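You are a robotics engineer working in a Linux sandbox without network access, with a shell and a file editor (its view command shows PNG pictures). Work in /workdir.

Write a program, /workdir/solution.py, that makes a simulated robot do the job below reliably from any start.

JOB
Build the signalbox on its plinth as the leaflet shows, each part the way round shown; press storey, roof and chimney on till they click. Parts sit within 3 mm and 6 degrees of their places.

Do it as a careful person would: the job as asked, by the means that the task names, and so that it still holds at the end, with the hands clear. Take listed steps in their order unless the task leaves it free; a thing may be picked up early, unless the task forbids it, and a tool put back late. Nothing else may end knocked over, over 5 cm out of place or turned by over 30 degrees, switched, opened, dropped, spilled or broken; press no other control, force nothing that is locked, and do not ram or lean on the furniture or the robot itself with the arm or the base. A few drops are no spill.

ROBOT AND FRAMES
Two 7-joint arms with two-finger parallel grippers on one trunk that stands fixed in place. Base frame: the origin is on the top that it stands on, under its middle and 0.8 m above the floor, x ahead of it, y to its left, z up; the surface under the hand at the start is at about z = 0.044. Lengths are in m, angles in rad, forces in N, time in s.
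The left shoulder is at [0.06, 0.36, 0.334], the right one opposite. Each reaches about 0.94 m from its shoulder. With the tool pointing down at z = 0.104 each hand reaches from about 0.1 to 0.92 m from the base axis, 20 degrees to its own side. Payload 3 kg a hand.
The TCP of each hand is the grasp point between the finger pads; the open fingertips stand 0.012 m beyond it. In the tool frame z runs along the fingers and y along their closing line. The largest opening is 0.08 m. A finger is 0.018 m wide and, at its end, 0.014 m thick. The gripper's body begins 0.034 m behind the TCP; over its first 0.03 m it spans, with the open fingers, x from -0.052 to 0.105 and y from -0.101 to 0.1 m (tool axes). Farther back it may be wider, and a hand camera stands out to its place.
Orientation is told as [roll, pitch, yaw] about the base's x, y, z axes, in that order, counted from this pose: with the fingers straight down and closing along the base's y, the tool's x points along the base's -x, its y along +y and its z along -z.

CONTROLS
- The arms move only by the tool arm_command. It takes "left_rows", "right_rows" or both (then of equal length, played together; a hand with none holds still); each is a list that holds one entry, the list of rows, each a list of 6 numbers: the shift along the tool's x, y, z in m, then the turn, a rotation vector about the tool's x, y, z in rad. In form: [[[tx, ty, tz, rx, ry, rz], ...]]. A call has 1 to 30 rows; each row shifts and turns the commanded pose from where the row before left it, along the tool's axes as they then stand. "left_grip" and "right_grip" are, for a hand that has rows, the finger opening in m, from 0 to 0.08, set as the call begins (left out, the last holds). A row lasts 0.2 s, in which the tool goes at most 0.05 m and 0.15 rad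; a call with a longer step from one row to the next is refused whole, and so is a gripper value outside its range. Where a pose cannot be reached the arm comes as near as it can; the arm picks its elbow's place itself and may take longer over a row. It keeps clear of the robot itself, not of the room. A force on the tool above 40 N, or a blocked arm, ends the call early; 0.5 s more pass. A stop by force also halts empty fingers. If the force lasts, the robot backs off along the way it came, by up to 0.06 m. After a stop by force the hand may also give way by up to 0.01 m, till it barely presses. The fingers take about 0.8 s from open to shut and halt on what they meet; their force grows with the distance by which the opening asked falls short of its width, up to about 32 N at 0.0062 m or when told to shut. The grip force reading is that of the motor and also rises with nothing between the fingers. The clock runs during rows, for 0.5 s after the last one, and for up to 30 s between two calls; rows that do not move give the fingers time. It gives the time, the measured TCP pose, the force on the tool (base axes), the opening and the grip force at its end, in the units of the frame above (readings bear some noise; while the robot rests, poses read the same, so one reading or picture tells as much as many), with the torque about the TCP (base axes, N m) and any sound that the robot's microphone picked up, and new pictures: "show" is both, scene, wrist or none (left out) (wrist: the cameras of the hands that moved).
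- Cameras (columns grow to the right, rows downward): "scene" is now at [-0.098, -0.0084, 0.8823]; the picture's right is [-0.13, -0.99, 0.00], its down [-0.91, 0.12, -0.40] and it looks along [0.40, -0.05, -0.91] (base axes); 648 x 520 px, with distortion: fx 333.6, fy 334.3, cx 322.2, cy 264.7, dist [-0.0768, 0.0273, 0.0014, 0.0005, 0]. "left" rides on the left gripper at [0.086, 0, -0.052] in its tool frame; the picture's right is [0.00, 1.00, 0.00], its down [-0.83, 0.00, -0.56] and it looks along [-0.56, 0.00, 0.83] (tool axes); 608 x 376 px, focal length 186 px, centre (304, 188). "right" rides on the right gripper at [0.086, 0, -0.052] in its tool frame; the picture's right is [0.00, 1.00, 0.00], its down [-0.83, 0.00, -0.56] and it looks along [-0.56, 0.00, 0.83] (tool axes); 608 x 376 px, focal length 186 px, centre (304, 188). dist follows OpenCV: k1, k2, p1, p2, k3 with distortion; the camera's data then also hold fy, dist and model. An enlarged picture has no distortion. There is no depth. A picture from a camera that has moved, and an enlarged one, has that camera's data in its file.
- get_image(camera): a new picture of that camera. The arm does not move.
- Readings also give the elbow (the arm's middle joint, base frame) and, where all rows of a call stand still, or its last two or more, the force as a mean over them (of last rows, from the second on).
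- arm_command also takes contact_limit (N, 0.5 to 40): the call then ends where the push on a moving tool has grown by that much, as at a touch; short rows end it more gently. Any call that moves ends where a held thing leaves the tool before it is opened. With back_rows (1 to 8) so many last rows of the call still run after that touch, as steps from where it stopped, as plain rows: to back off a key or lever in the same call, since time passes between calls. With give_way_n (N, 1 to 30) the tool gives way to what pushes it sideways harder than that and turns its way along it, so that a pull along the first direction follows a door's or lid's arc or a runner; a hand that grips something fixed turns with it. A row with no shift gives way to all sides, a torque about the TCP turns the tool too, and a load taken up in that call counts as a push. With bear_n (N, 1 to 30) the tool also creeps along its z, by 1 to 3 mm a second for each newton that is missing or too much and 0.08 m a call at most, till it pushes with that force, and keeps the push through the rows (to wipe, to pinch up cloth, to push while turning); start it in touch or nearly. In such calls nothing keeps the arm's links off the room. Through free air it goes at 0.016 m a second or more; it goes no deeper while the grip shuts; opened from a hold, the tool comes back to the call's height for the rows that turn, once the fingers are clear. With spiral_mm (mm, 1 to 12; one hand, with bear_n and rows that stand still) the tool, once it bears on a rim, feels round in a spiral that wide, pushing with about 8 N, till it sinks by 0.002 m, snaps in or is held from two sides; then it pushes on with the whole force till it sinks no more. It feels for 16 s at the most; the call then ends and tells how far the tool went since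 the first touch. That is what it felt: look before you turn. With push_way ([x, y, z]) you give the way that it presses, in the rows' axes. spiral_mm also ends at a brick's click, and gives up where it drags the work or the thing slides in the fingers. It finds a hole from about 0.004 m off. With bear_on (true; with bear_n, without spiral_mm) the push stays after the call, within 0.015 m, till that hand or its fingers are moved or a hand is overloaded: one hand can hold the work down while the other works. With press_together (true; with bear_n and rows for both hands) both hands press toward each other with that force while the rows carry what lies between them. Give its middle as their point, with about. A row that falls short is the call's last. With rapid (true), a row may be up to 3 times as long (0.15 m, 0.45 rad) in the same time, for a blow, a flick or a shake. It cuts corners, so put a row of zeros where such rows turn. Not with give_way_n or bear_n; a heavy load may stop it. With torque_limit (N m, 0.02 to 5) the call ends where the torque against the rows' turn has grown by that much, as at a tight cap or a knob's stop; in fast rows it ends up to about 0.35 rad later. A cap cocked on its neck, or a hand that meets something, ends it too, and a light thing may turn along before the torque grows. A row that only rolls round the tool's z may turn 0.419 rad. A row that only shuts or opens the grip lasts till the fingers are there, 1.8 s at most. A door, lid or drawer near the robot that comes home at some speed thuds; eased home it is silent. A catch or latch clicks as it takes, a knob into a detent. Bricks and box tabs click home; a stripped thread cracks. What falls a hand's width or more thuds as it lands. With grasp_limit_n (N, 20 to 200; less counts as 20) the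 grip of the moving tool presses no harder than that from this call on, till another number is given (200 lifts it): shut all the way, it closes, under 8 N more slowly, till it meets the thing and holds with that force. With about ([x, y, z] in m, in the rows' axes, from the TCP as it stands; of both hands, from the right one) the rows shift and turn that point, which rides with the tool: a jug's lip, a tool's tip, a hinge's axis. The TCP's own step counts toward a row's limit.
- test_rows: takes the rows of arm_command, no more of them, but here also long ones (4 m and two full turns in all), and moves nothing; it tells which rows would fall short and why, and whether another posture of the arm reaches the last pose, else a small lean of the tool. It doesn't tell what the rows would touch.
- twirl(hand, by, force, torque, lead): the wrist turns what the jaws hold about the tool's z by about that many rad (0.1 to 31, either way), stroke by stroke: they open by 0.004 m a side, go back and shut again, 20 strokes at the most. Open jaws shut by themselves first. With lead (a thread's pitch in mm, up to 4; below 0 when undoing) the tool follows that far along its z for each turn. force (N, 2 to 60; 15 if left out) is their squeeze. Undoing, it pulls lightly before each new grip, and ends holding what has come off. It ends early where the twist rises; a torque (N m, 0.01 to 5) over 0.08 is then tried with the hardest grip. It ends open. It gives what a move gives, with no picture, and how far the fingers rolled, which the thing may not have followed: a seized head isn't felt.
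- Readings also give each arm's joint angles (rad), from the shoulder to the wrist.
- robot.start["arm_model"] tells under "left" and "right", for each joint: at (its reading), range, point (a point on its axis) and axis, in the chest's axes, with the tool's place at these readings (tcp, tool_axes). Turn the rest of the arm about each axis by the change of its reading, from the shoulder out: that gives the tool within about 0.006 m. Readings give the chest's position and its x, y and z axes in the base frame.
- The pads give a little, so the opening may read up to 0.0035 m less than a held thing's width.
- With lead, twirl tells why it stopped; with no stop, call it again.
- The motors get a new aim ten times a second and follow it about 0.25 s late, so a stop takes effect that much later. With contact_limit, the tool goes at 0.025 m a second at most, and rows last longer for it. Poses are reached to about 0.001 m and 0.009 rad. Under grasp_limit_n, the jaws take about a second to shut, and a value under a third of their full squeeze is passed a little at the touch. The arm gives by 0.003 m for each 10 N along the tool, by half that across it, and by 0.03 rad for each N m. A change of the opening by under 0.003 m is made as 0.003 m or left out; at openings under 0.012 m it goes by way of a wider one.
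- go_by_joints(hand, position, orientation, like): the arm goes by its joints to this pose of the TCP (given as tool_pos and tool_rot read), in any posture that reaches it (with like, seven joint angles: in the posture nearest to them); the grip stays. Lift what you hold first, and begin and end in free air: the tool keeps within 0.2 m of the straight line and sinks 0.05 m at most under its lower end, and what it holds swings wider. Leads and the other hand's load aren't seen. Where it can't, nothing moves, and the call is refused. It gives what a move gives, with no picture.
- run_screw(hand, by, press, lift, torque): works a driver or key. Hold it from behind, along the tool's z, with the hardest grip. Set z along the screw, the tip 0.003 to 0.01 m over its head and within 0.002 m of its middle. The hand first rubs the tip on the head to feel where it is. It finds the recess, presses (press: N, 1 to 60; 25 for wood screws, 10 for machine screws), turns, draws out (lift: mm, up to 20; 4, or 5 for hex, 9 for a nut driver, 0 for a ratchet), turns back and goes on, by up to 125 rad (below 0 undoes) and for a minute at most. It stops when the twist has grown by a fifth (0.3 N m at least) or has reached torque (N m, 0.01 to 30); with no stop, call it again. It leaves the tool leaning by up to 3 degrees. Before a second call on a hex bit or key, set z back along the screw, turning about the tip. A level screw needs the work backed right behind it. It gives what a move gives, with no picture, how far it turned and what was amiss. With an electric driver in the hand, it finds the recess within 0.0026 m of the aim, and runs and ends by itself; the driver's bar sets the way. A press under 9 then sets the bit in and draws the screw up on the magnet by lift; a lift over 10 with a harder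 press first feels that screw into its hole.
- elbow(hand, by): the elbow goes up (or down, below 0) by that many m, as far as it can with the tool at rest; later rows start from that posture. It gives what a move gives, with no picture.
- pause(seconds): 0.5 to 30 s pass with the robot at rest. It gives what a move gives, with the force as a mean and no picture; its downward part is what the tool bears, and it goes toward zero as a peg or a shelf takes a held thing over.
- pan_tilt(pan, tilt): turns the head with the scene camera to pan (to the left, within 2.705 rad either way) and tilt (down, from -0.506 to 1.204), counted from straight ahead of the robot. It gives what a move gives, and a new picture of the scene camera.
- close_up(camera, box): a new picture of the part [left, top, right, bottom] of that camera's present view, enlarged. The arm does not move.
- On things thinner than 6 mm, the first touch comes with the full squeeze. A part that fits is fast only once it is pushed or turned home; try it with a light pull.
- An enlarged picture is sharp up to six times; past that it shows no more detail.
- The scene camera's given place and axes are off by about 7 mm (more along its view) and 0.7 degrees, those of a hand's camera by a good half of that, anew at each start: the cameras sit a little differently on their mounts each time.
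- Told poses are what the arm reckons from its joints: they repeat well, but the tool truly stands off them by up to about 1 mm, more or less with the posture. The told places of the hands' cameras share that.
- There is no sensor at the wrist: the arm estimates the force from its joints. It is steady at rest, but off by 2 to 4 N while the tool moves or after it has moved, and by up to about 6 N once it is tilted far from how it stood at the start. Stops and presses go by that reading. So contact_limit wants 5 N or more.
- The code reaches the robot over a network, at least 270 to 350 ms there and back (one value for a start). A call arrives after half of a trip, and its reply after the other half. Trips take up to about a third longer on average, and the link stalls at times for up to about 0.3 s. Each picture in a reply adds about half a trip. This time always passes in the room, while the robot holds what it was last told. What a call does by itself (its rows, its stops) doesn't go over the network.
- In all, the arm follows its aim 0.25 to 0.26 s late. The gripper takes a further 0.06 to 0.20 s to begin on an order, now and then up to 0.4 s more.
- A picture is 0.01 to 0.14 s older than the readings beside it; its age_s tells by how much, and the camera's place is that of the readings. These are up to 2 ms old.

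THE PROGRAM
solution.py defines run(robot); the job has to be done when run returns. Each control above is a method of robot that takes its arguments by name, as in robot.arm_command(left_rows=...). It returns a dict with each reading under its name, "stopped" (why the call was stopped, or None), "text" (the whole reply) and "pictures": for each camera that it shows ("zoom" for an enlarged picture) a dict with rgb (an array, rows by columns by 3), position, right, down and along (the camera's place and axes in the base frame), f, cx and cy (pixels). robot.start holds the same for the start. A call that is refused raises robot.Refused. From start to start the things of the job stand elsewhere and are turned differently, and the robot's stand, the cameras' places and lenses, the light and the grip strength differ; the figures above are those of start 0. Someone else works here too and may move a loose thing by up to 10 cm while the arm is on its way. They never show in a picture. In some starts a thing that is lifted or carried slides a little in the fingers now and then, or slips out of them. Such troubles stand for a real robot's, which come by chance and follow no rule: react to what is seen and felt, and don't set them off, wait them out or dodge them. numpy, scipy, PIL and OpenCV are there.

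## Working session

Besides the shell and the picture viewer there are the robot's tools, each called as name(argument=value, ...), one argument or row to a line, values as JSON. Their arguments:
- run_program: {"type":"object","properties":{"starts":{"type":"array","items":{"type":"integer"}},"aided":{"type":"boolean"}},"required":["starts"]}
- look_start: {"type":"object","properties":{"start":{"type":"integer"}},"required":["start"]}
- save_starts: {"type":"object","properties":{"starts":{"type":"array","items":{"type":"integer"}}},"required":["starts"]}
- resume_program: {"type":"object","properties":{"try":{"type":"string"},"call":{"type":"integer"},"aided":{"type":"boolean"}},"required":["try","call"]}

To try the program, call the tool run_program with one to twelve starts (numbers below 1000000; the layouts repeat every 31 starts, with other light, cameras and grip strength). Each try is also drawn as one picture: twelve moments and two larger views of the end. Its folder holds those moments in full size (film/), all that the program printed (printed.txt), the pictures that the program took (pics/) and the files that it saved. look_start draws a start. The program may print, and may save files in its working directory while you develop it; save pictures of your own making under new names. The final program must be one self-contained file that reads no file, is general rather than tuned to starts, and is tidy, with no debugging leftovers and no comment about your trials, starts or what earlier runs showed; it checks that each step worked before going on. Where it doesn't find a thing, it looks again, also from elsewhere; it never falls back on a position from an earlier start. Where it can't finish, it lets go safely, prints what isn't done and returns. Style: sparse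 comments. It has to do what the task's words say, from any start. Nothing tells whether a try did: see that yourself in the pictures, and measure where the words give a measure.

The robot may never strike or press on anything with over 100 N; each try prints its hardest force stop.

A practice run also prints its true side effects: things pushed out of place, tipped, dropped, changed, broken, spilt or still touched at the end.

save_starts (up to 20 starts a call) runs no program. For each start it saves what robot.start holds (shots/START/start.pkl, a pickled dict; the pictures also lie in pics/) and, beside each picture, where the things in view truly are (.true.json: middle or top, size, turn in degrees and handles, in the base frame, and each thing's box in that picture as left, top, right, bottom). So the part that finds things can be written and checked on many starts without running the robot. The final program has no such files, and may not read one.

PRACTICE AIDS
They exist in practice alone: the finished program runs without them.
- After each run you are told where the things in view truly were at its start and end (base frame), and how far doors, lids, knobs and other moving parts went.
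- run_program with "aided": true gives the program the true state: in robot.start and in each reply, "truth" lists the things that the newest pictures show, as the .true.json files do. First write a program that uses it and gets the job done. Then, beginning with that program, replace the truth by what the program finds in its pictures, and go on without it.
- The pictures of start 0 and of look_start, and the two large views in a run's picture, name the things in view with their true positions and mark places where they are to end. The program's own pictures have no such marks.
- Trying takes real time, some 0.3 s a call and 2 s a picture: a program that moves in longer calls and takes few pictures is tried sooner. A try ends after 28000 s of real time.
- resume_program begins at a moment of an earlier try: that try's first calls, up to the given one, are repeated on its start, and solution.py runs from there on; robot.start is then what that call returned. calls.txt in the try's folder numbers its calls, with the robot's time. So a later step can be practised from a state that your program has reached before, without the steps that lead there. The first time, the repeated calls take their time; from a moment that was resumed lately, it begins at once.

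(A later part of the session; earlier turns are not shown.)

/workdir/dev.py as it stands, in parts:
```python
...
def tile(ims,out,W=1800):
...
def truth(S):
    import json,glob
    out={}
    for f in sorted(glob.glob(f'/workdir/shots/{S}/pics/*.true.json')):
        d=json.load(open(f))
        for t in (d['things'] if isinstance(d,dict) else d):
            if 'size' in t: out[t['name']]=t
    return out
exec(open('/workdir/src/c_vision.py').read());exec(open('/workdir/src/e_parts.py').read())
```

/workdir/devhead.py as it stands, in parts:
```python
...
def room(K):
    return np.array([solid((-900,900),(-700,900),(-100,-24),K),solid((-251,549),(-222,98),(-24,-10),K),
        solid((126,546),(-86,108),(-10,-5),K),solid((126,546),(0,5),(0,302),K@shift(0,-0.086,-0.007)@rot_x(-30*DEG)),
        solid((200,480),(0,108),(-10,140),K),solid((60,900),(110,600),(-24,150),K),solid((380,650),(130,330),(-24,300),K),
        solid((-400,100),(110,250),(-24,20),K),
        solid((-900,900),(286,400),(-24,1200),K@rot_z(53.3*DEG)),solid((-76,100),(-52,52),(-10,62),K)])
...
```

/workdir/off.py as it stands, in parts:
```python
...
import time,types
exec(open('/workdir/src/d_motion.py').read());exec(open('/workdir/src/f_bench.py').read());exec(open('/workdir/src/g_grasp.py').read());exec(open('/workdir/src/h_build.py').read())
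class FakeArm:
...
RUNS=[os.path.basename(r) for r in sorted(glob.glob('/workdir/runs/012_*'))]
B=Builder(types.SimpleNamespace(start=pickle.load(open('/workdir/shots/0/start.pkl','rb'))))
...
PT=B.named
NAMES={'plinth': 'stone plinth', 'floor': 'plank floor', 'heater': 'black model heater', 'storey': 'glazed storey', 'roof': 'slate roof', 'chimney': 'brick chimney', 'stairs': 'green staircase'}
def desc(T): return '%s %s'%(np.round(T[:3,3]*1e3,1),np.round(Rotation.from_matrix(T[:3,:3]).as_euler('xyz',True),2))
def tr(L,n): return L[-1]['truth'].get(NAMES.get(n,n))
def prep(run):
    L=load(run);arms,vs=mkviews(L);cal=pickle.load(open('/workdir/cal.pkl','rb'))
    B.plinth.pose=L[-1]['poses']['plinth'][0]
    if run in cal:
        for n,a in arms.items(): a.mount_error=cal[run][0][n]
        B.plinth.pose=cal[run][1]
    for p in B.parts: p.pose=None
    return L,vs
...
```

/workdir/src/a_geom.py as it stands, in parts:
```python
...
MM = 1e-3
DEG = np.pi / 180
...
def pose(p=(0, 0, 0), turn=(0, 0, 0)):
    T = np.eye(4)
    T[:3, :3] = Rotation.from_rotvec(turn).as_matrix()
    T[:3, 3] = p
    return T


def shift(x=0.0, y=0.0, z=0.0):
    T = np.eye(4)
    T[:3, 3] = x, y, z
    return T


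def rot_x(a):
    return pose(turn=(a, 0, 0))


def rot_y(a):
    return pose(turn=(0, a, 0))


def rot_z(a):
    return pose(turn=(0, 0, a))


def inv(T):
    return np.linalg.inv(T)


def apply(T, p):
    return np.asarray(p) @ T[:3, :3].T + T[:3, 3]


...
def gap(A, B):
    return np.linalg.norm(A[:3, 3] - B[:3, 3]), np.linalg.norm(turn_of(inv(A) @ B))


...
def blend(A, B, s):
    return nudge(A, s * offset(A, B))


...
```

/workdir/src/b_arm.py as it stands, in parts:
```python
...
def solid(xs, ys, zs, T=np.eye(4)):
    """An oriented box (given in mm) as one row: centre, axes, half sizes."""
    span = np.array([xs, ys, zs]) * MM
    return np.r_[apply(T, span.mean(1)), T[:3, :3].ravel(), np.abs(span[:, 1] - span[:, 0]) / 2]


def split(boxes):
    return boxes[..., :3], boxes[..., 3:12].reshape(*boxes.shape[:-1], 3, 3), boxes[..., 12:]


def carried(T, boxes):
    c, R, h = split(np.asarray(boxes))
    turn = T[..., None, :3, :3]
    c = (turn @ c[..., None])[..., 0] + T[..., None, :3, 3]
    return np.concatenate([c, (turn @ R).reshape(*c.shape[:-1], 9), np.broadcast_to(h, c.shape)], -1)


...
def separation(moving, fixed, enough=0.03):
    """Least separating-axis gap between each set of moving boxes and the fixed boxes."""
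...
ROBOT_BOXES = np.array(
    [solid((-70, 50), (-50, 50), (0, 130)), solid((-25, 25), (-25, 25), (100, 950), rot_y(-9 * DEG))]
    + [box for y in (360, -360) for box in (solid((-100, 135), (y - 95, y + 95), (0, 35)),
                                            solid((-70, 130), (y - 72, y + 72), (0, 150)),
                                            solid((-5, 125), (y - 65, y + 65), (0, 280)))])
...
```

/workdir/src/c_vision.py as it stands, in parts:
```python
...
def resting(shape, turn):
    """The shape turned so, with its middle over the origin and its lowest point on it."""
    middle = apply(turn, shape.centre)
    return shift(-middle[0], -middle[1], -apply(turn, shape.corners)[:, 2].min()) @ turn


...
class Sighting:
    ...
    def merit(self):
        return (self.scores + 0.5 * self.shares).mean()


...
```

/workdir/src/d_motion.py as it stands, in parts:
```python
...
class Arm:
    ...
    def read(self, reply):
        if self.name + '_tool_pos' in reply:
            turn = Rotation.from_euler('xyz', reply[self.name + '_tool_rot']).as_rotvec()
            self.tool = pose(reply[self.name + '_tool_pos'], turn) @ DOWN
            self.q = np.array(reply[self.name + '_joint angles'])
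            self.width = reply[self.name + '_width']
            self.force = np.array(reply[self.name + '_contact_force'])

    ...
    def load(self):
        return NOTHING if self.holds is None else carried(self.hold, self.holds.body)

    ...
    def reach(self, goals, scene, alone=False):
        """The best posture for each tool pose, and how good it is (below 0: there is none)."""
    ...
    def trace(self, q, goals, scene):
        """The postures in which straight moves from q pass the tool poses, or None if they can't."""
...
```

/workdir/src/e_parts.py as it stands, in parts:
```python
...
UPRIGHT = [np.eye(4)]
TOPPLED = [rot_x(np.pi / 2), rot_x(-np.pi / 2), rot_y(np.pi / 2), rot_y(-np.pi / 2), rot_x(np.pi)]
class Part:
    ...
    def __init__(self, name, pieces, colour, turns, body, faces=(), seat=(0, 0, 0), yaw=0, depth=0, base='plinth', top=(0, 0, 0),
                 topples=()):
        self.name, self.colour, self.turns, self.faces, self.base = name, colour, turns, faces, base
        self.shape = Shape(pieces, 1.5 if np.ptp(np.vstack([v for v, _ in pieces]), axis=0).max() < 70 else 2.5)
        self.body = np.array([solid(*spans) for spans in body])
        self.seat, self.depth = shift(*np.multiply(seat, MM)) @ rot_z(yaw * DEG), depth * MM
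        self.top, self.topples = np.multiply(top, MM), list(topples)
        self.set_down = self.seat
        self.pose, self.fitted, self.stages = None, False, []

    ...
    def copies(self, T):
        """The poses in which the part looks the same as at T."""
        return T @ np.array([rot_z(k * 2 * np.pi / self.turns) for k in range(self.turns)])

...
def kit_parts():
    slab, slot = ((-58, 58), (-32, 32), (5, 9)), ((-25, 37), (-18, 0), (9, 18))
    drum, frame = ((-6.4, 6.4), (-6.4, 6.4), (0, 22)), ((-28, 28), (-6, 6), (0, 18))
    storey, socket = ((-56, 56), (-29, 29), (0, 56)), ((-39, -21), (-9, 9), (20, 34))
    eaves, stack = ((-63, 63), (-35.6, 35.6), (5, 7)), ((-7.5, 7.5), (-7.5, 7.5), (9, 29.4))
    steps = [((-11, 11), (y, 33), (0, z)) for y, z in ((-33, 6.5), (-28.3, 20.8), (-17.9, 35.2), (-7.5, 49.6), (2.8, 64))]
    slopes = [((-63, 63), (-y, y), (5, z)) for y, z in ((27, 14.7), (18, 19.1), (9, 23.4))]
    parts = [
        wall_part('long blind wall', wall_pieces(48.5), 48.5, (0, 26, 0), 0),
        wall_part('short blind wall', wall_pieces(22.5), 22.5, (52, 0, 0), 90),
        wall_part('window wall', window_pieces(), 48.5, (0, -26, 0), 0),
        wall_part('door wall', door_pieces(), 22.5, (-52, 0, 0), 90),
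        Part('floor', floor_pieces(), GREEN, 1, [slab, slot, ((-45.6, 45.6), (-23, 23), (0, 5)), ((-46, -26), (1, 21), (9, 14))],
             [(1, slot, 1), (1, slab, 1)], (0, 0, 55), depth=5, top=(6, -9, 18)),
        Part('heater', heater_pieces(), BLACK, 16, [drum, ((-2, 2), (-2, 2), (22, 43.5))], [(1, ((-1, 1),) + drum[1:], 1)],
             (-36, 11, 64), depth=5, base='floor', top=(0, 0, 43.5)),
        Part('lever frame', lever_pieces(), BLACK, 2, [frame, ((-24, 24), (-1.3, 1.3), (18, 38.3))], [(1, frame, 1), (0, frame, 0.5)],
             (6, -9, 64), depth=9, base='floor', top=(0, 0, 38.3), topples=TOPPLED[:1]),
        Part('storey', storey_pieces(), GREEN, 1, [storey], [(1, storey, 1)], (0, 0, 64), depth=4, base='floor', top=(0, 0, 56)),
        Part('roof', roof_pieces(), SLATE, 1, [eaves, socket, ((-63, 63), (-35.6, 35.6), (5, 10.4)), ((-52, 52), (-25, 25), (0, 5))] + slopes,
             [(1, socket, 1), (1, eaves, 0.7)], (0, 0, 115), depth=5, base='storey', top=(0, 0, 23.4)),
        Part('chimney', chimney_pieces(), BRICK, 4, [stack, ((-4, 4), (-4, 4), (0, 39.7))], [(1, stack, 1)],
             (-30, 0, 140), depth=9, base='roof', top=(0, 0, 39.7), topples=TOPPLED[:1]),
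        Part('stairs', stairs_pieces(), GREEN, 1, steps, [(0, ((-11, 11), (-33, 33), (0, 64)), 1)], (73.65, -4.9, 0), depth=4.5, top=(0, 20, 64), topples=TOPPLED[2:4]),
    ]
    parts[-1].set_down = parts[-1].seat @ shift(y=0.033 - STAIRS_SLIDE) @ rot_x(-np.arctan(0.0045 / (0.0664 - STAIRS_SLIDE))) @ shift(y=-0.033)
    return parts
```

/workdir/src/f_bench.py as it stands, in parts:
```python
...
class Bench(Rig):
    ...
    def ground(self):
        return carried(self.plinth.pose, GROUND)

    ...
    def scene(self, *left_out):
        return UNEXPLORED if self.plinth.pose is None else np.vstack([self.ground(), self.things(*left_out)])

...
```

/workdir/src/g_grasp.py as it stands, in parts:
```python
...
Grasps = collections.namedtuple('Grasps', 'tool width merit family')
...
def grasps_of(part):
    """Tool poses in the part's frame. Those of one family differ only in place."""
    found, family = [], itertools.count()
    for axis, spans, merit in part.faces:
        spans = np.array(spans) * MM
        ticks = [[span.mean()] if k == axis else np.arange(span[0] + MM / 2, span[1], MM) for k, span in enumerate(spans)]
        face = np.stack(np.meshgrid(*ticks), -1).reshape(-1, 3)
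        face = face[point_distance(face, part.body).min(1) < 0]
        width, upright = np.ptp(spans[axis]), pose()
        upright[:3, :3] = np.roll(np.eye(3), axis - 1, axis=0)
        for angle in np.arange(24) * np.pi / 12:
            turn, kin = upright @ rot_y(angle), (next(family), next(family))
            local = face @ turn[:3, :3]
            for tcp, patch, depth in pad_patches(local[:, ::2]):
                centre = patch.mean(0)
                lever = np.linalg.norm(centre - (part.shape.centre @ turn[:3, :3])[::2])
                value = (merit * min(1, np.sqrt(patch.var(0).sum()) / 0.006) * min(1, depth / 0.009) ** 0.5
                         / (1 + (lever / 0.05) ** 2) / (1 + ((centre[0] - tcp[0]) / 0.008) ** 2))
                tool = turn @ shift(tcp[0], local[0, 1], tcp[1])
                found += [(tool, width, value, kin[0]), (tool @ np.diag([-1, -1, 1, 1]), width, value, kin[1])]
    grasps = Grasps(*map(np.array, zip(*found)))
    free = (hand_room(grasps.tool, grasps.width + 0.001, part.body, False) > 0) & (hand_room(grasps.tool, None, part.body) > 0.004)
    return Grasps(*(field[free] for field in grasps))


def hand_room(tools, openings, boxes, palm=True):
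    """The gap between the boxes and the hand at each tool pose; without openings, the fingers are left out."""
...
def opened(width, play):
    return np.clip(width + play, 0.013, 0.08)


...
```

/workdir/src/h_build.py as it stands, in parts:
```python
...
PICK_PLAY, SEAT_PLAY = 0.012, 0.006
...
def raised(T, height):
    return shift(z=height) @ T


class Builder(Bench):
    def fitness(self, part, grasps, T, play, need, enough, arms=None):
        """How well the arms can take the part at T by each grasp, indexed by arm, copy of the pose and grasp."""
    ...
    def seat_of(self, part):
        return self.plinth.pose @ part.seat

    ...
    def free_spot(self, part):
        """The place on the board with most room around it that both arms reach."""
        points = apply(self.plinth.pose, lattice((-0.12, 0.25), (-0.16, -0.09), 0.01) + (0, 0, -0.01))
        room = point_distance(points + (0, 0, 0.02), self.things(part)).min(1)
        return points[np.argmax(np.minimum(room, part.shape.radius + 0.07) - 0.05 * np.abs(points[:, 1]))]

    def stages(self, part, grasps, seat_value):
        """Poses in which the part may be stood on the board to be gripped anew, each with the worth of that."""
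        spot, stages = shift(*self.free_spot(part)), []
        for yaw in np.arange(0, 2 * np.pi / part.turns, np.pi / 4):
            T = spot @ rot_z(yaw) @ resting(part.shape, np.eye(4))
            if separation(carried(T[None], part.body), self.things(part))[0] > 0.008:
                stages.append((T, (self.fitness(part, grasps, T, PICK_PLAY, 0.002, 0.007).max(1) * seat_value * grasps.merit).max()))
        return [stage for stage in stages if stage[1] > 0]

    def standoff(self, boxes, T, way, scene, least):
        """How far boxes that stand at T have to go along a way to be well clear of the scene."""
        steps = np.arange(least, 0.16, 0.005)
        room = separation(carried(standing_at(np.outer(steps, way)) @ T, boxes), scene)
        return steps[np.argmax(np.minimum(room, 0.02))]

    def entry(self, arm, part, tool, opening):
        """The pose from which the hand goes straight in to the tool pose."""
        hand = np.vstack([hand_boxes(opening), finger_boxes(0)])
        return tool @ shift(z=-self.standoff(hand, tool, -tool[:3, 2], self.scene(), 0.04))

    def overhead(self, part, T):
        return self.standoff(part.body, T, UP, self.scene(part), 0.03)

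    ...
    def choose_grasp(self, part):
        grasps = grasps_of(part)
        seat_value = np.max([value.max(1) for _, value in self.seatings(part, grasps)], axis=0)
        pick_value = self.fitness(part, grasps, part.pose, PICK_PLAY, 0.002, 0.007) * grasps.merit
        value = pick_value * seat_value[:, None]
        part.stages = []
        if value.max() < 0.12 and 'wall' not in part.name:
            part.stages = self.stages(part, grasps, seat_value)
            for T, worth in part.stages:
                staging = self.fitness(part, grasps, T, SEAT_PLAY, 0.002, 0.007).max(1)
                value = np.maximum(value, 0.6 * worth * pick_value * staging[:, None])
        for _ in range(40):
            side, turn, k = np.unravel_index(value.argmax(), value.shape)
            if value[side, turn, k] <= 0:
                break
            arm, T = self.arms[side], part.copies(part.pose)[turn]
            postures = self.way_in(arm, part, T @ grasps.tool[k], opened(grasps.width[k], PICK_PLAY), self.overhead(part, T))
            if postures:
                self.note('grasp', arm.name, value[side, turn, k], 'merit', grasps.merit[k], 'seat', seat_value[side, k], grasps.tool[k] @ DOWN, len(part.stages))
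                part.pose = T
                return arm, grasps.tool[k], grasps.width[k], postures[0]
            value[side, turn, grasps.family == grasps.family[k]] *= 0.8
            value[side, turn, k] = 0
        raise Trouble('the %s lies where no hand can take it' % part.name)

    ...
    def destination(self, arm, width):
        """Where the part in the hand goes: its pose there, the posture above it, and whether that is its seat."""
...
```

```bash
cd /workdir && cat > t.py <<'E'
from off import *
TP=pickle.load(open('tp.pkl','rb'))
def setup(run,name):
    L,vs=prep(run);done=True
    for p in B.parts:
        done&=p.name!=name
        p.pose=B.seat_of(p) if done else TP[run,p.name]
    return PT[name]
def table(p,G,T,play,n=12,need=0.0006):
    for c,Tc in enumerate(p.copies(T)[:4]):
        tools=Tc@G.tool;ok=tools[:,2,2]<0.1;room=np.full(len(ok),-1.)
        room[ok]=hand_room(tools[ok],opened(G.width[ok],play),B.scene(p));v=np.minimum(room/.003,1)*G.merit+np.minimum(room,0)*100
        lead={G.family[k]:k for k in np.argsort(v)};ks=sorted(lead.values(),key=lambda k:-v[k])[:n]
        ms=[a.reach(tools[ks],B.scene(p),True)[1] for a in B.arms]
        for i,k in enumerate(ks): print('  c',c,'tcp',np.round(G.tool[k][:3,3]*1e3),'zbase',np.round(tools[k][:3,2],2),'x',np.round(tools[k][:3,0],1),'w %.0f merit %.2f room %.1f L %.2f R %.2f'%(G.width[k]*1e3,G.merit[k],room[k]*1e3,ms[0][i],ms[1][i]))
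if __name__=='__main__':
  p=setup('012_start62','short blind wall');G=grasps_of(p);G=Grasps(*(f[G.width>.03] for f in G));p.turns=1
  print('pick');table(p,G,p.pose,.012,7);print('seat');table(p,G,raised(B.seat_of(p),.009),.006,7);p.turns=2
  p=setup('012_start62','stairs');G=grasps_of(p);print('stairs');table(p,G,B.plinth.pose@p.set_down,.006,10)
  p=setup('012_start68','chimney');G=grasps_of(p);print('chimney',desc(p.pose));table(p,G,p.pose,.012,5);p.turns=1;print('seat');table(p,G,B.seat_of(p),.006,16);p.turns=4
E
python3 t.py; cp t.py dbg.py
```

```text
pick
  c 0 tcp [ 0.  0. 40.] zbase [-0.  0. -1.] x [-1. -0.  0.] w 45 merit 0.57 room 12.0 L 0.81 R 0.94
  c 0 tcp [ 0.  0. 40.] zbase [-0.  0. -1.] x [ 1.  0. -0.] w 45 merit 0.57 room 12.0 L 0.67 R 0.93
  c 0 tcp [ 0.  1. 36.] zbase [ 0.5   0.   -0.87] x [-0.9 -0.  -0.5] w 45 merit 0.56 room 5.7 L 0.59 R 0.91
  c 0 tcp [ 0. -1. 36.] zbase [-0.5   0.   -0.87] x [ 0.9  0.  -0.5] w 45 merit 0.56 room 5.6 L 0.54 R 0.53
  c 0 tcp [ 0. -2. 39.] zbase [ 0.26  0.   -0.97] x [-1.  -0.  -0.3] w 45 merit 0.56 room 12.0 L 0.80 R 0.93
  c 0 tcp [ 0. -2. 39.] zbase [ 0.26  0.   -0.97] x [1.  0.  0.3] w 45 merit 0.56 room 7.4 L 0.83 R 0.93
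  c 0 tcp [ 0.  2. 39.] zbase [-0.26  0.   -0.97] x [ 1.   0.  -0.3] w 45 merit 0.56 room 12.0 L 0.94 R 0.93
seat
  c 0 tcp [ 0.  6. 68.] zbase [ 0.   -0.26 -0.97] x [-0.   1.  -0.3] w 45 merit 0.05 room 3.2 L 0.93 R -0.12
  c 0 tcp [ 0.  8. 67.] zbase [ 0.   -0.5  -0.87] x [ 0.  -0.9  0.5] w 45 merit 0.05 room 0.6 L 0.89 R 0.95
  c 0 tcp [ 0.  8. 67.] zbase [ 0.   -0.5  -0.87] x [-0.   0.9 -0.5] w 45 merit 0.05 room 0.6 L 0.87 R 0.85
  c 0 tcp [ 0. 10. 64.] zbase [ 0.   -0.71 -0.71] x [ 0.  -0.7  0.7] w 45 merit 0.05 room -1.7 L 0.86 R 0.95
  c 0 tcp [ 0. 10. 64.] zbase [ 0.   -0.71 -0.71] x [-0.   0.7 -0.7] w 45 merit 0.05 room -1.7 L 0.85 R 0.86
  c 0 tcp [ 0.  3. 69.] zbase [ 0. -0. -1.] x [-0.  1. -0.] w 45 merit 0.05 room -2.0 L 0.53 R 0.46
  c 0 tcp [ 0. 11. 61.] zbase [ 0.   -0.87 -0.5 ] x [ 0.  -0.5  0.9] w 45 merit 0.05 room -2.5 L 0.83 R 0.95
stairs
  c 0 tcp [  0. -21.  29.] zbase [ 0.8  0.  -0.6] x [0.6 0.  0.8] w 22 merit 0.90 room 3.2 L 0.84 R 0.83
  c 0 tcp [  0. -20.  26.] zbase [ 0.93  0.   -0.37] x [0.4 0.  0.9] w 22 merit 0.89 room 3.0 L 0.85 R 0.84
  c 0 tcp [  0. -23.  17.] zbase [ 0.62  0.   -0.78] x [-0.8 -0.  -0.6] w 22 merit 0.78 room 6.5 L 0.06 R -0.51
  c 0 tcp [  0. -34.  13.] zbase [ 0.4   0.   -0.92] x [-0.9 -0.  -0.4] w 22 merit 0.46 room 3.2 L 0.88 R 0.88
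  c 0 tcp [  0. -21.  44.] zbase [ 0.8  0.  -0.6] x [-0.6 -0.  -0.8] w 22 merit 0.44 room 1.5 L 0.51 R 0.50
  c 0 tcp [  0. -26.  39.] zbase [ 0.62  0.   -0.78] x [0.8 0.  0.6] w 22 merit 0.10 room 1.6 L 0.86 R 0.82
  c 0 tcp [  0. -34.  25.] zbase [ 0.14  0.   -0.99] x [-1.  -0.  -0.1] w 22 merit 0.13 room -0.3 L 0.93 R 0.92
  c 0 tcp [  0. -17.  50.] zbase [ 0.99  0.   -0.12] x [0.1 0.  1. ] w 22 merit 0.17 room -1.2 L 0.81 R 0.82
  c 0 tcp [  0. -18.  55.] zbase [ 0.14  0.   -0.99] x [1.  0.  0.1] w 22 merit 0.07 room -2.9 L 0.93 R 0.90
  c 0 tcp [  0. -15.  59.] zbase [ 0.93  0.   -0.37] x [-0.4 -0.  -0.9] w 22 merit 0.04 room -4.1 L 0.54 R 0.54
chimney [ 312.3 -249.2   20.7] [  -4.54   86.39 -118.59]
  c 0 tcp [-20.   0.  29.] zbase [ 0.27  0.61 -0.75] x [-0.3 -0.7 -0.7] w 15 merit 0.05 room -16.7 L -1.00 R 0.49
  c 0 tcp [-20.   0.  29.] zbase [ 0.27  0.61 -0.75] x [0.3 0.7 0.7] w 15 merit 0.05 room -16.7 L -1.59 R 0.49
  c 0 tcp [-20.   0.  23.] zbase [ 0.18  0.41 -0.9 ] x [0.4 0.8 0.4] w 15 merit 0.06 room -20.1 L -0.51 R 0.46
  c 0 tcp [-20.   0.  23.] zbase [ 0.18  0.41 -0.9 ] x [-0.4 -0.8 -0.4] w 15 merit 0.06 room -20.1 L -0.43 R 0.34
  c 0 tcp [-16.   0.  34.] zbase [ 0.34  0.76 -0.55] x [-0.2 -0.5 -0.8] w 15 merit 0.09 room -30.9 L -1.00 R 0.19
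  c 1 tcp [-20.   0.  29.] zbase [ 0.93  0.36 -0.05] x [-0.4  0.9 -0. ] w 15 merit 0.05 room -78.3 L -2.35 R -2.53
  c 1 tcp [-20.   0.  29.] zbase [ 0.93  0.36 -0.05] x [ 0.4 -0.9  0. ] w 15 merit 0.05 room -78.3 L -2.38 R -2.59
  c 1 tcp [-20.   0.  23.] zbase [ 0.99  0.1  -0.04] x [-0.1  1.  -0.1] w 15 merit 0.06 room -79.4 L -1.57 R -1.62
  c 1 tcp [-20.   0.  23.] zbase [ 0.99  0.1  -0.04] x [ 0.1 -1.   0.1] w 15 merit 0.06 room -79.4 L -1.48 R -1.62
  c 1 tcp [-6.  0. 40.] zbase [ 0.81  0.59 -0.06] x [-0.6  0.8 -0. ] w 15 merit 0.08 room -77.1 L -1.00 R -1.89
  c 2 tcp [20.  0. 29.] zbase [ 0.27  0.61 -0.75] x [0.3 0.7 0.7] w 15 merit 0.05 room -16.7 L -1.59 R 0.49
  c 2 tcp [20.  0. 29.] zbase [ 0.27  0.61 -0.75] x [-0.3 -0.7 -0.7] w 15 merit 0.05 room -16.7 L -1.00 R 0.49
  c 2 tcp [20.  0. 23.] zbase [ 0.18  0.41 -0.9 ] x [0.4 0.8 0.4] w 15 merit 0.06 room -20.1 L -0.51 R 0.46
  c 2 tcp [20.  0. 23.] zbase [ 0.18  0.41 -0.9 ] x [-0.4 -0.8 -0.4] w 15 merit 0.06 room -20.1 L -0.43 R 0.34
  c 2 tcp [16.  0. 34.] zbase [ 0.34  0.76 -0.55] x [-0.2 -0.5 -0.8] w 15 merit 0.09 room -30.9 L -1.00 R 0.19
  c 3 tcp [20.  0. 29.] zbase [ 0.93  0.36 -0.05] x [ 0.4 -0.9  0. ] w 15 merit 0.05 room -78.3 L -2.38 R -2.59
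  c 3 tcp [20.  0. 29.] zbase [ 0.93  0.36 -0.05] x [-0.4  0.9 -0. ] w 15 merit 0.05 room -78.3 L -2.35 R -2.53
  c 3 tcp [20.  0. 23.] zbase [ 0.99  0.1  -0.04] x [-0.1  1.  -0.1] w 15 merit 0.06 room -79.4 L -1.57 R -1.62
  c 3 tcp [20.  0. 23.] zbase [ 0.99  0.1  -0.04] x [ 0.1 -1.   0.1] w 15 merit 0.06 room -79.4 L -1.48 R -1.62
  c 3 tcp [ 6.  0. 40.] zbase [ 0.81  0.59 -0.06] x [ 0.6 -0.8  0. ] w 15 merit 0.08 room -77.1 L -1.00 R -1.97
seat
  c 0 tcp [-0.  0. 27.] zbase [ 0. -0. -1.] x [-0.  1. -0.] w 15 merit 0.98 room 5.5 L 0.94 R 0.81
  c 0 tcp [-0.  0. 27.] zbase [ 0. -0. -1.] x [ 0. -1.  0.] w 15 merit 0.98 room 5.5 L 0.82 R 0.96
  c 0 tcp [-2.  0. 28.] zbase [ 0.   -0.26 -0.97] x [-0.   1.  -0.3] w 15 merit 0.95 room 4.8 L 0.93 R 0.82
  c 0 tcp [-2.  0. 28.] zbase [ 0.   -0.26 -0.97] x [ 0.  -1.   0.3] w 15 merit 0.95 room 4.8 L 0.92 R 0.95
  c 0 tcp [ 2.  0. 28.] zbase [-0.    0.26 -0.97] x [ 0.  -1.  -0.3] w 15 merit 0.95 room 4.8 L 0.65 R 0.93
  c 0 tcp [ 2.  0. 28.] zbase [-0.    0.26 -0.97] x [-0.   1.   0.3] w 15 merit 0.95 room 4.8 L 0.90 R 0.52
  c 0 tcp [-1.  0. 24.] zbase [ 0. -1.  0.] x [-0.  0.  1.] w 15 merit 0.95 room 5.1 L -0.07 R -1.00
  c 0 tcp [-1.  0. 24.] zbase [ 0. -1.  0.] x [ 0. -0. -1.] w 15 merit 0.95 room 5.1 L -0.07 R -1.00
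  c 0 tcp [-5.  0. 27.] zbase [ 0.   -0.5  -0.87] x [-0.   0.9 -0.5] w 15 merit 0.94 room 3.5 L 0.91 R 0.81
  c 0 tcp [-5.  0. 27.] zbase [ 0.   -0.5  -0.87] x [ 0.  -0.9  0.5] w 15 merit 0.94 room 3.5 L 0.91 R 0.95
  c 0 tcp [ 5.  0. 27.] zbase [-0.    0.5  -0.87] x [ 0.  -0.9 -0.5] w 15 merit 0.94 room 3.5 L 0.48 R 0.92
  c 0 tcp [ 5.  0. 27.] zbase [-0.    0.5  -0.87] x [-0.   0.9  0.5] w 15 merit 0.94 room 3.5 L 0.86 R 0.91
  c 0 tcp [-2.  0. 26.] zbase [ 0.   -0.97 -0.26] x [-0.   0.3 -1. ] w 15 merit 0.87 room 4.8 L 0.08 R -1.00
  c 0 tcp [-2.  0. 26.] zbase [ 0.   -0.97 -0.26] x [ 0.  -0.3  1. ] w 15 merit 0.87 room 4.8 L 0.09 R -1.00
  c 0 tcp [-9.  0. 28.] zbase [ 0.   -0.71 -0.71] x [-0.   0.7 -0.7] w 15 merit 0.85 room 3.8 L 0.82 R 0.52
  c 0 tcp [-9.  0. 28.] zbase [ 0.   -0.71 -0.71] x [ 0.  -0.7  0.7] w 15 merit 0.85 room 3.8 L 0.88 R 0.94
```

```bash
cd /workdir && python3 - <<'E'
s=open('src/g_grasp.py').read()
s=s.replace("for angle in np.arange(24) * np.pi / 12:","for angle in np.add.outer([0, 90, 180, 270], [-6, 0, 6, 15, 30, 45, 60, 75]).ravel() * DEG:")
open('src/g_grasp.py','w').write(s)
s=open('src/e_parts.py').read()
s=s.replace("[(1, slot, 1), (1, slab, 1)]","[(1, slot, 1), (1, slab, 1), (0, slot, 0.8)]")
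s=s.replace("[(1, socket, 1), (1, eaves, 0.7)]","[(1, socket, 1), (1, eaves, 0.7), (0, socket, 0.7)]")
s=s.replace("[stack, ((-4, 4), (-4, 4), (0, 39.7))], [(1, stack, 1)]","[stack, flue], [(1, stack, 1), (2, flue, 0.7)]")
s=s.replace("    steps = [","    flue, risers = ((-3.5, 3.5), (-3.5, 3.5), (0, 39.7)), [((-11, 11), (y, 33), (z, z + 7.2)) for y, z in ((-7.5, 35.2), (2.8, 49.6))]\n    steps = [")
s=s.replace("[(0, ((-11, 11), (-33, 33), (0, 64)), 1)]","[(0, ((-11, 11), (-33, 33), (0, 64)), 1)] + [(1, riser, 0.6) for riser in risers]")
open('src/e_parts.py','w').write(s)
E
cat > t.py <<'E'
from off import *
TP=pickle.load(open('tp.pkl','rb'))
for run in RUNS:
    L=load(run)
    for n,p in PT.items():
        t=tr(L,n)
        if n!='plinth' and t['tilt']>3: print(run,n,t['centre'],t['yaw'],t['tilt'],desc(TP[run,n]),TP[run,n][:3,2])
import json
print(json.load(open('shots/3/pics/000_scene.true.json'))['things'][3])
for s in range(31):
    t=truth(s);miss=[n for n in PT if NAMES.get(n,n) not in t]
    if miss: print(s,miss)
E
python3 t.py
```

```text
012_start62 floor [0.194, 0.246, 0.02] 1.0 14 [195.1 245.3  10.7] [ -0.28 -14.35   1.02] [-0.248  0.     0.969]
012_start62 chimney [0.243, -0.459, 0.022] -154.0 87 [ 222.8 -466.4   17.5] [-87.96   0.94 -62.14] [0.884 0.467 0.036]
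012_start64 floor [0.173, 0.205, 0.013] 78.0 8 [174.8 205.5   5.1] [-8.   -1.64 78.32] [-0.142  0.     0.99 ]
012_start64 chimney [0.274, -0.273, 0.022] -175.0 87 [ 254.9 -275.5   18.9] [-84.53  -1.86 -86.32] [0.993 0.067 0.095]
012_start65 floor [0.189, 0.273, 0.019] 41.0 12 [192.  273.2  10.5] [-8.17 -9.31 41.35] [-0.214  0.001  0.977]
012_start65 storey [0.159, 0.142, 0.036] 172.0 8 [163.3 142.2   7.6] [ -1.09   7.55 172.24] [-0.133 -0.001  0.991]
012_start65 roof [0.197, -0.19, 0.029] 11.0 13 [ 200.9 -189.3   14. ] [ -1.93 -13.18  10.73] [-0.23  -0.009  0.973]
012_start65 chimney [0.322, -0.306, 0.022] -1.0 87 [ 342.5 -306.2   20.6] [  10.09   86.99 -170.64] [-0.999  0.013  0.052]
012_start65 stairs [0.179, -0.016, 0.039] 132.0 16 [188.2 -15.8   8.4] [-12.25  10.78 131.57] [-0.28  -0.004  0.96 ]
012_start67 floor [0.372, 0.359, 0.018] 82.0 11 [372.6 357.    8.8] [-1.57 10.64 81.87] [-0.001  0.187  0.982]
012_start67 storey [0.161, 0.17, 0.036] -174.0 8 [164.6 170.    8.2] [   0.78    7.6  -173.63] [-0.133 -0.001  0.991]
012_start67 roof [0.164, -0.067, 0.021] 83.0 9 [166.1 -66.9   3.7] [-7.99 -0.28 82.8 ] [-0.138  0.013  0.99 ]
012_start67 chimney [0.261, -0.429, 0.022] 146.0 87 [ 244.  -417.4   20.5] [ -1.27  86.56 -35.57] [ 0.825 -0.562  0.06 ]
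012_start68 storey [0.176, 0.232, 0.037] -163.0 9 [180.4 231.3   9.8] [   2.63    8.6  -162.88] [-0.156 -0.     0.988]
012_start68 chimney [0.304, -0.267, 0.022] 66.0 87 [ 312.3 -249.2   20.7] [  -4.54   86.39 -118.59] [-0.407 -0.911  0.063]
012_start70 chimney [0.295, -0.428, 0.022] -7.0 87 [ 316.1 -429.4   20.7] [-87.11  -0.61  82.72] [-0.991  0.126  0.05 ]
012_start70 stairs [0.144, -0.21, 0.011] 98.0 90 [ 157.3 -182.9    9.8] [ -43.87   88.91 -164.39] [-0.508 -0.861  0.014]
012_start74 chimney [0.241, -0.424, 0.022] 51.0 87 [ 254.3 -408.    19.8] [  -5.61   87.05 -134.6 ] [-0.628 -0.776  0.051]
012_start77 lever frame [0.171, -0.189, 0.006] -63.0 90 [ 188.3 -179.9    6.2] [-90.3   -0.01 116.99] [-0.891 -0.454 -0.005]
012_start77 storey [0.163, 0.106, 0.036] 24.0 8 [167.3 106.1   8.8] [-3.18 -7.08 24.29] [-0.135 -0.     0.991]
012_start77 chimney [0.258, -0.389, 0.022] 22.0 87 [ 276.9 -380.6   20.9] [  -0.91   86.82 -159.15] [-0.927 -0.37   0.056]
{'name': 'window wall', 'centre': [0.452, 0.26, 0.044], 'size': [0.097, 0.004, 0.06], 'yaw': -90.0, 'tilt': 0, 'foot_top_z': [0.014, 0.074], 'box': [208, 201, 245, 213]}
0 ['plinth']
1 ['plinth']
2 ['plinth']
3 ['plinth']
4 ['plinth']
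5 ['plinth']
6 ['plinth']
7 ['plinth']
8 ['plinth']
9 ['plinth']
10 ['plinth']
11 ['plinth']
12 ['plinth']
13 ['plinth']
14 ['plinth']
15 ['plinth']
16 ['plinth']
17 ['plinth']
18 ['plinth']
19 ['plinth']
20 ['plinth']
21 ['plinth']
22 ['plinth']
23 ['plinth']
24 ['plinth']
25 ['plinth']
26 ['plinth']
27 ['plinth']
28 ['plinth']
29 ['storey', 'plinth']
30 ['plinth']
```

```bash
cd /workdir && python3 - <<'E'
s=open('src/h_build.py').read()
old=s[s.index("    def stages(self"):s.index("    def standoff(")]
new='''    def stages(self, part, grasps):
        """Poses in which the part may be put on the board to be gripped anew, each with the fitness of the grasps there."""
        lying = max(UPRIGHT + TOPPLED, key=lambda rest: rest[2, :3] @ part.pose[2, :3])
        rests = [lying] + UPRIGHT * (lying is not UPRIGHT[0] and part.stands)
        spot, things = shift(*self.free_spot(part)), self.things(part)
        poses = [spot @ rot_z(yaw) @ resting(part.shape, rest) for rest in rests
                 for yaw in np.arange(0, 2 * np.pi / (part.turns if rest is UPRIGHT[0] else 1), np.pi / 4)]
        return [(T, self.fitness(part, grasps, T, PICK_PLAY, 0.002, 0.007).max(1))
                for T in poses if separation(carried(T[None], part.body), things)[0] > 0.008]

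'''
s=s.replace(old,new)
old=s[s.index("        if value.max() < 0.12"):s.index("        for _ in range(40):")]
new='''        if value.max() < 0.1 * (seat_value * grasps.merit).max():
            for T, staging in self.stages(part, grasps):
                worth = (staging * seat_value * grasps.merit).max()
                value = np.maximum(value, 0.6 * worth * pick_value * staging[:, None])
                part.stages.append((T, worth))
'''
s=s.replace(old,new)
open('src/h_build.py','w').write(s)
s=open('src/e_parts.py').read()
s=s.replace("        self.set_down = self.seat\n","        self.set_down, self.stands = self.seat, name != 'chimney' and 'wall' not in name\n")
open('src/e_parts.py','w').write(s)
E
cat >> off.py <<'E'
def layout(s):
    t=truth(s);w=t['long blind wall']['centre'];K=shift(w[0]-.0678,w[1]-.1797,.024)@rot_z(-np.pi/2);B.plinth.pose=K
    for p in B.parts:
        d=t.get(NAMES.get(p.name,p.name));p.fitted=False
        if d is None: p.pose=shift(.16,.12,0);continue
        y,a=d['yaw']*DEG,d['tilt']*DEG
        if p.name=='chimney': R=rot_z(y)@rot_y(-a)
        elif d['tilt']>60: R=rot_z(y)@(rot_x(a) if p.name=='lever frame' else rot_y(a))
        else:
            k=apply(inv(K),d['centre']);R=(rot_y(-a) if k[1]+.222<k[0]+.251 else rot_x(-a))@rot_z(y)
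        p.pose=shift(*d['centre'])@R@shift(*-p.shape.centre)
    B.racks=np.array([solid(np.multiply((-1,1),w.body[0,12]/MM),(side*2.5,side*8),(0,15),w.pose) for w in B.parts[:4] for side in (1,-1)])
E
cat > t4.py <<'E'
from off import *
notes=[];B.note=lambda *w: notes.append(w)
for s in eval(sys.argv[1]):
    layout(s);out=[]
    for p in B.parts:
        if len(sys.argv)<3 or any(k in p.name for k in sys.argv[2:]):
          o=p.name[:5]
          for rep in range(3):
            try:
                arm,g,w,q=B.choose_grasp(p);o+=' %s%.2f'%(arm.name[0].upper(),notes[-1][2]);arm.holds=p;arm.hold=inv(g);T,q,seat=B.destination(arm,w)
            except Trouble as e: o+=' **'+('NOGRASP' if 'lies' in str(e) else 'NOSET');break
            finally:
                for a in B.arms: a.holds=None
            p.pose=T
            if seat: break
          out.append(o)
        p.pose=B.seat_of(p)
    print(s,'|'.join(out),flush=True)
E
(python3 t4.py "range(0,31,2)" sh fl he le st ro ch > o0.txt 2>&1 & python3 t4.py "range(1,31,2)" sh fl he le st ro ch > o1.txt 2>&1; wait); sort -n o0.txt o1.txt
```

```text
0 short L0.08|floor L0.39|heate R0.56|lever L0.71|store L0.96|roof L0.71|chimn R0.22|stair L0.04 L0.18
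1 short L0.08|floor L0.37|heate R0.56|lever R0.15|store L0.99|roof L0.69|chimn R0.05|stair L0.06 R0.18
2 short L0.08|floor L0.61|heate R0.56|lever L0.71|store L0.99|roof L0.69|chimn L0.22|stair L0.08 L0.18
3 short L0.08|floor L0.21|heate R0.56|lever L0.71|store L0.97 **NOSET|roof R0.58|chimn L0.20|stair L0.33 **NOSET
4 short L0.08|floor L0.77|heate R0.56|lever R0.51|store L0.93|roof L0.71|chimn R0.03|stair R0.11 L0.18
5 short L0.08|floor L0.66|heate R0.56|lever R0.40|store L0.88|roof L0.69|chimn R0.22|stair L0.11 L0.18
6 short L0.08|floor L0.71|heate L0.57|lever L0.71|store R0.59|roof L0.65|chimn L0.02 L0.25|stair R0.06 L0.23 **NOSET
7 short L0.08|floor R0.63|heate R0.56|lever R0.51|store L0.96|roof L0.70|chimn L0.19|stair R0.05
8 short L0.08|floor L0.80|heate R0.56|lever R0.51|store L0.99|roof L0.69|chimn R0.22|stair R0.00 **NOGRASP
9 short L0.08|floor R0.63|heate R0.56|lever L0.71|store L0.99|roof L0.70|chimn R0.12 L0.25|stair R0.11 L0.18
10 short L0.08|floor L0.43|heate L0.48|lever L0.41|store L0.99|roof L0.69|chimn L0.03 L0.25|stair R0.13 L0.23 **NOSET
11 short L0.08|floor R0.57|heate R0.56|lever L0.25|store L0.87|roof L0.64|chimn L0.17|stair R0.11
12 short L0.08|floor L0.69|heate R0.56|lever R0.57|store L0.99|roof L0.71|chimn R0.22|stair L0.03 L0.18
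13 short L0.08|floor R0.49|heate R0.56|lever L0.38|store L0.99|roof L0.71|chimn R0.14 L0.25|stair R0.18
14 short L0.08|floor L0.43 **NOSET|heate R0.56|lever R0.42|store L0.96|roof L0.71|chimn R0.18|stair R0.11 L0.18
15 short L0.08|floor L0.80|heate R0.57|lever R0.00 L0.00|store L0.97|roof L0.71|chimn R0.01 L0.25|stair R0.17
16 short L0.08|floor L0.07|heate R0.56|lever R0.45|store R0.96|roof L0.71|chimn R0.04 L0.25|stair R0.18
17 short L0.08|floor L0.60 **NOSET|heate L0.48|lever R0.07|store L0.99|roof R0.47|chimn R0.22|stair L0.09 **NOSET
18 short L0.08|floor L0.77|heate R0.56|lever L0.18|store R0.51 **NOSET|roof L0.71|chimn R0.11|stair R0.11
19 short L0.08|floor R0.75|heate R0.55|lever L0.71|store R0.96|roof L0.71|chimn R0.04|stair L0.08
20 short L0.08|floor R0.51|heate L0.57|lever L0.66|store L0.96|roof L0.71|chimn L0.26|stair R0.10 L0.23 **NOSET
21 short L0.08|floor R0.53|heate R0.56|lever L0.16|store L0.92|roof L0.71|chimn R0.21|stair L0.11 L0.18
22 short L0.08|floor R0.63|heate R0.56|lever R0.37|store L0.98|roof L0.69|chimn R0.09|stair L0.11 L0.18
23 short L0.08|floor L0.80|heate L0.57|lever L0.66|store L0.97|roof L0.71|chimn L0.04 L0.25|stair L0.13 L0.23 **NOSET
24 short L0.08|floor R0.75|heate R0.56|lever R0.12|store L0.99|roof L0.65|chimn R0.19|stair R0.17
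25 short L0.08|floor R0.74|heate R0.57|lever R0.02|store R0.96|roof L0.71|chimn L0.04 L0.25|stair L0.05
26 short L0.08|floor R0.60|heate R0.56|lever **NOGRASP|store L0.96|roof L0.64|chimn R0.04 L0.25|stair **NOGRASP
27 short L0.08|floor L0.80|heate R0.56|lever **NOGRASP|store L0.96|roof L0.71|chimn R0.02|stair L0.32 **NOSET
28 short L0.08|floor **NOGRASP|heate R0.51|lever L0.71|store L0.87|roof L0.71|chimn L0.20|stair R0.11 L0.18
29 short L0.08|floor L0.80|heate R0.56|lever L0.71|store L0.99|roof L0.71|chimn R0.02 L0.25|stair R0.22 **NOSET
30 short L0.08|floor L0.77|heate R0.56|lever R0.00 L0.01|store L0.53|roof L0.62|chimn R0.15|stair L0.11
```

```bash
cd /workdir && cat > dbg.py <<'E'
from off import *
def setup(s,name):
    layout(s)
    for p in B.parts:
        if p.name==name: return p
        p.pose=B.seat_of(p)
def table(p,G,T,play,n=6):
    rows=[]
    for c,Tc in enumerate(p.copies(T)[:4]):
        tools=Tc@G.tool;ok=tools[:,2,2]<0.1;room=np.full(len(ok),-1.)
        room[ok]=hand_room(tools[ok],opened(G.width[ok],play),B.scene(p));v=np.minimum(room/.003,1)*G.merit+np.minimum(room,0)*100
        lead={G.family[k]:k for k in np.argsort(v)};ks=sorted(lead.values(),key=lambda k:-v[k])[:n]
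        ms=[a.reach(tools[ks],B.scene(p),True)[1] for a in B.arms]
        for i,k in enumerate(ks): rows.append((v[k],'  c%d tcp %s z %s x %s w %.0f merit %.2f room %.1f L %.2f R %.2f'%(c,np.round(G.tool[k][:3,3]*1e3),np.round(tools[k][:3,2],2),np.round(tools[k][:3,0],1),G.width[k]*1e3,G.merit[k],room[k]*1e3,ms[0][i],ms[1][i])))
    for r in sorted(rows)[::-1][:n]: print(r[1])
def topview(s,name,out):
    p=setup(s,name);im=np.full((560,1000,3),255,np.uint8)
    for boxes,col in ((B.ground()[1:],(200,200,200)),(B.things(p),(0,0,0)),(ROBOT_BOXES,(255,0,0)),(p.boxes(),(0,0,255))):
        for c,R,h in zip(*split(boxes)):
            P=c+np.array(list(itertools.product((-1,1),repeat=3)))*h@R.T
            cv2.polylines(im,[cv2.convexHull(np.c_[500-P[:,1]*1e3,560-P[:,0]*1e3].astype(np.int32))],True,col)
    cv2.putText(im,'%d %s'%(s,name),(5,20),0,0.7,(0,0,255));return cv2.resize(im,None,fx=.7,fy=.7,interpolation=cv2.INTER_AREA)
E
cat > t.py <<'E'
from dbg import *
for s,n in ((3,'storey'),(3,'stairs'),(14,'floor'),(6,'stairs')):
    p=setup(s,n);arm,g,w,q=B.choose_grasp(p);grasp=Grasps(g[None],np.array([w]),np.ones(1),np.zeros(1,int))
    T=B.plinth.pose@p.set_down;tool=T@g;op=opened(w,SEAT_PLAY);scene=B.scene(p);start=B.entry(arm,p,tool,op);lift=B.overhead(p,T)
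    q,m=arm.reach([tool],scene,True);passed=np.array([blend(tool,end,s) for end in (start,raised(tool,lift)) for s in (0.15,0.3,0.6,1)])
    print(s,n,arm.name,m,q,'back',gap(start,tool)[0],'lift',lift,hand_room(passed,np.full(8,op),scene),[bool(arm.trace(q[0],[e],scene)) for e in (start,raised(tool,lift))],tool[:3,2])
ims=[]
for s,n in ((26,'lever frame'),(27,'lever frame'),(28,'floor'),(26,'stairs'),(8,'stairs'),(15,'lever frame')):
    p=setup(s,n);print(s,n,desc(p.pose));table(p,grasps_of(p),p.pose,.012,4);ims.append(topview(s,n,0))
tile(ims,'v/a.png',1400)
E
python3 t.py
```

```text
3 storey left [0.835] [[ 1.703  0.266 -0.998  2.528  0.678  0.491  1.694]] back 0.04000000000000001 lift 0.06499999999999997 [0.012 0.012 0.012 0.012 0.012 0.012 0.012 0.012] [True, False] [ 0.    -0.105 -0.995]
3 stairs left [0.884] [[ 1.779  0.576 -0.687  2.592  0.359 -0.073  0.844]] back 0.06 lift 0.15499999999999994 [ 0.007  0.01   0.012  0.012  0.003 -0.001  0.012  0.012] [True, True] [ 0.396  0.    -0.918]
14 floor left [0.555] [[ 0.587  0.236  0.113  2.415 -0.357  0.695 -0.573]] back 0.15499999999999997 lift 0.03 [ 0.005 -0.001 -0.004  0.012  0.01   0.011  0.011  0.011] [True, True] [-0.     0.259 -0.966]
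6 stairs right [-0.865] [[ 1.737  0.899 -1.029  1.961  1.073  1.289  0.135]] back 0.15499999999999997 lift 0.15499999999999994 [-0.04  -0.041 -0.054 -0.037 -0.036 -0.027 -0.027 -0.006] [True, True] [-0.369 -0.    -0.929]
26 lever frame [340.   11.   14.9] [  0.   0. -41.]
  c1 tcp [22.  0. 29.] z [ 0.2  -0.17 -0.97] x [ 0.7 -0.6  0.3] w 12 merit 0.13 room -1.3 L 0.89 R 0.93
  c0 tcp [-22.   0.  29.] z [ 0.2  -0.17 -0.97] x [ 0.7 -0.6  0.3] w 12 merit 0.13 room -1.3 L 0.89 R 0.93
  c1 tcp [25.  0. 27.] z [ 0.08 -0.07 -0.99] x [-0.8  0.7 -0.1] w 12 merit 0.26 room -2.5 L 0.95 R 0.92
  c1 tcp [25.  0. 27.] z [ 0.08 -0.07 -0.99] x [ 0.8 -0.7  0.1] w 12 merit 0.26 room -2.5 L 0.93 R 0.94
27 lever frame [ 192.2 -196.     8.9] [ -4.76  18.41 165.23]
  c0 tcp [-23.   0.  16.] z [ 0.33  0.   -0.95] x [-0.9  0.2 -0.3] w 12 merit 0.76 room 2.1 L -1.03 R 0.24
  c1 tcp [23.  0. 16.] z [ 0.33 -0.   -0.95] x [-0.9  0.2 -0.3] w 12 merit 0.76 room 2.1 L -1.03 R 0.24
  c1 tcp [24.  0. 16.] z [ 0.23  0.03 -0.97] x [-0.9  0.2 -0.2] w 12 merit 0.71 room 2.2 L -0.94 R 0.29
  c0 tcp [-24.   0.  16.] z [ 0.23  0.03 -0.97] x [-0.9  0.2 -0.2] w 12 merit 0.71 room 2.2 L -0.94 R 0.29
28 floor [200.1 285.   11.6] [  19.45    4.75 -103.19]
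  c0 tcp [-2. -9. 23.] z [ 0.36  0.1  -0.93] x [0.2 1.  0.2] w 18 merit 0.80 room 8.2 L -1.00 R -2.03
  c0 tcp [ 6. -9. 23.] z [ 0.34 -0.   -0.94] x [0.2 1.  0.1] w 18 merit 0.80 room 7.4 L -1.00 R -2.17
  c0 tcp [ 6. -9. 23.] z [ 0.34 -0.   -0.94] x [-0.2 -1.  -0.1] w 18 merit 0.80 room 7.4 L -1.00 R -2.25
  c0 tcp [-4. -9. 23.] z [ 0.32 -0.1  -0.94] x [ 0.3  1.  -0. ] w 18 merit 0.79 room 9.6 L -1.00 R -2.58
26 stairs [142.7  78.1  11. ] [-75.  90.   0.]
  c0 tcp [-12.  13.  49.] z [-0.13 -0.48 -0.87] x [-0.2 -0.8  0.5] w 40 merit 0.15 room 8.1 L 0.24 R -0.50
  c0 tcp [-12.  13.  49.] z [-0.13 -0.48 -0.87] x [ 0.2  0.8 -0.5] w 40 merit 0.15 room 8.1 L 0.13 R -0.50
  c0 tcp [-16.  13.  48.] z [-0.18 -0.68 -0.71] x [-0.2 -0.7  0.7] w 40 merit 0.13 room 11.8 L -0.01 R -0.01
  c0 tcp [-12.  18.  63.] z [-0.13 -0.48 -0.87] x [-0.2 -0.8  0.5] w 30 merit 0.13 room 8.1 L -0.01 R -0.61
8 stairs [ 148.5 -242.7   11. ] [-98.  90.   0.]
  c0 tcp [-12.  13.  49.] z [ 0.07 -0.5  -0.87] x [-0.1  0.9 -0.5] w 40 merit 0.15 room 8.1 L 0.78 R 0.17
  c0 tcp [-12.  13.  49.] z [ 0.07 -0.5  -0.87] x [ 0.1 -0.9  0.5] w 40 merit 0.15 room 8.1 L 0.80 R 0.15
  c0 tcp [-16.  13.  48.] z [ 0.1  -0.7  -0.71] x [ 0.1 -0.7  0.7] w 40 merit 0.13 room 11.8 L 0.27 R 0.36
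  c0 tcp [-12.  18.  63.] z [ 0.07 -0.5  -0.87] x [ 0.1 -0.9  0.5] w 30 merit 0.13 room 8.1 L 0.79 R 0.24
15 lever frame [ 188.1 -180.3    6. ] [ 90.   0. -63.]
  c1 tcp [  0. -12.  17.] z [ 0.23  0.12 -0.97] x [0.9 0.4 0.3] w 56 merit 0.22 room 1.8 L -1.37 R 0.12
  c1 tcp [  0. -12.  17.] z [ 0.23  0.12 -0.97] x [-0.9 -0.4 -0.3] w 56 merit 0.22 room 1.8 L -1.47 R 0.12
  c0 tcp [ 0. 12. 17.] z [ 0.23  0.12 -0.97] x [0.9 0.4 0.3] w 56 merit 0.22 room 1.8 L -1.37 R 0.12
  c0 tcp [ 0. 12. 17.] z [ 0.23  0.12 -0.97] x [-0.9 -0.4 -0.3] w 56 merit 0.22 room 1.8 L -1.47 R 0.12<sys>:0: UserWarning: Gimbal lock detected. Setting third angle to zero since it is not possible to uniquely determine all angles.
```

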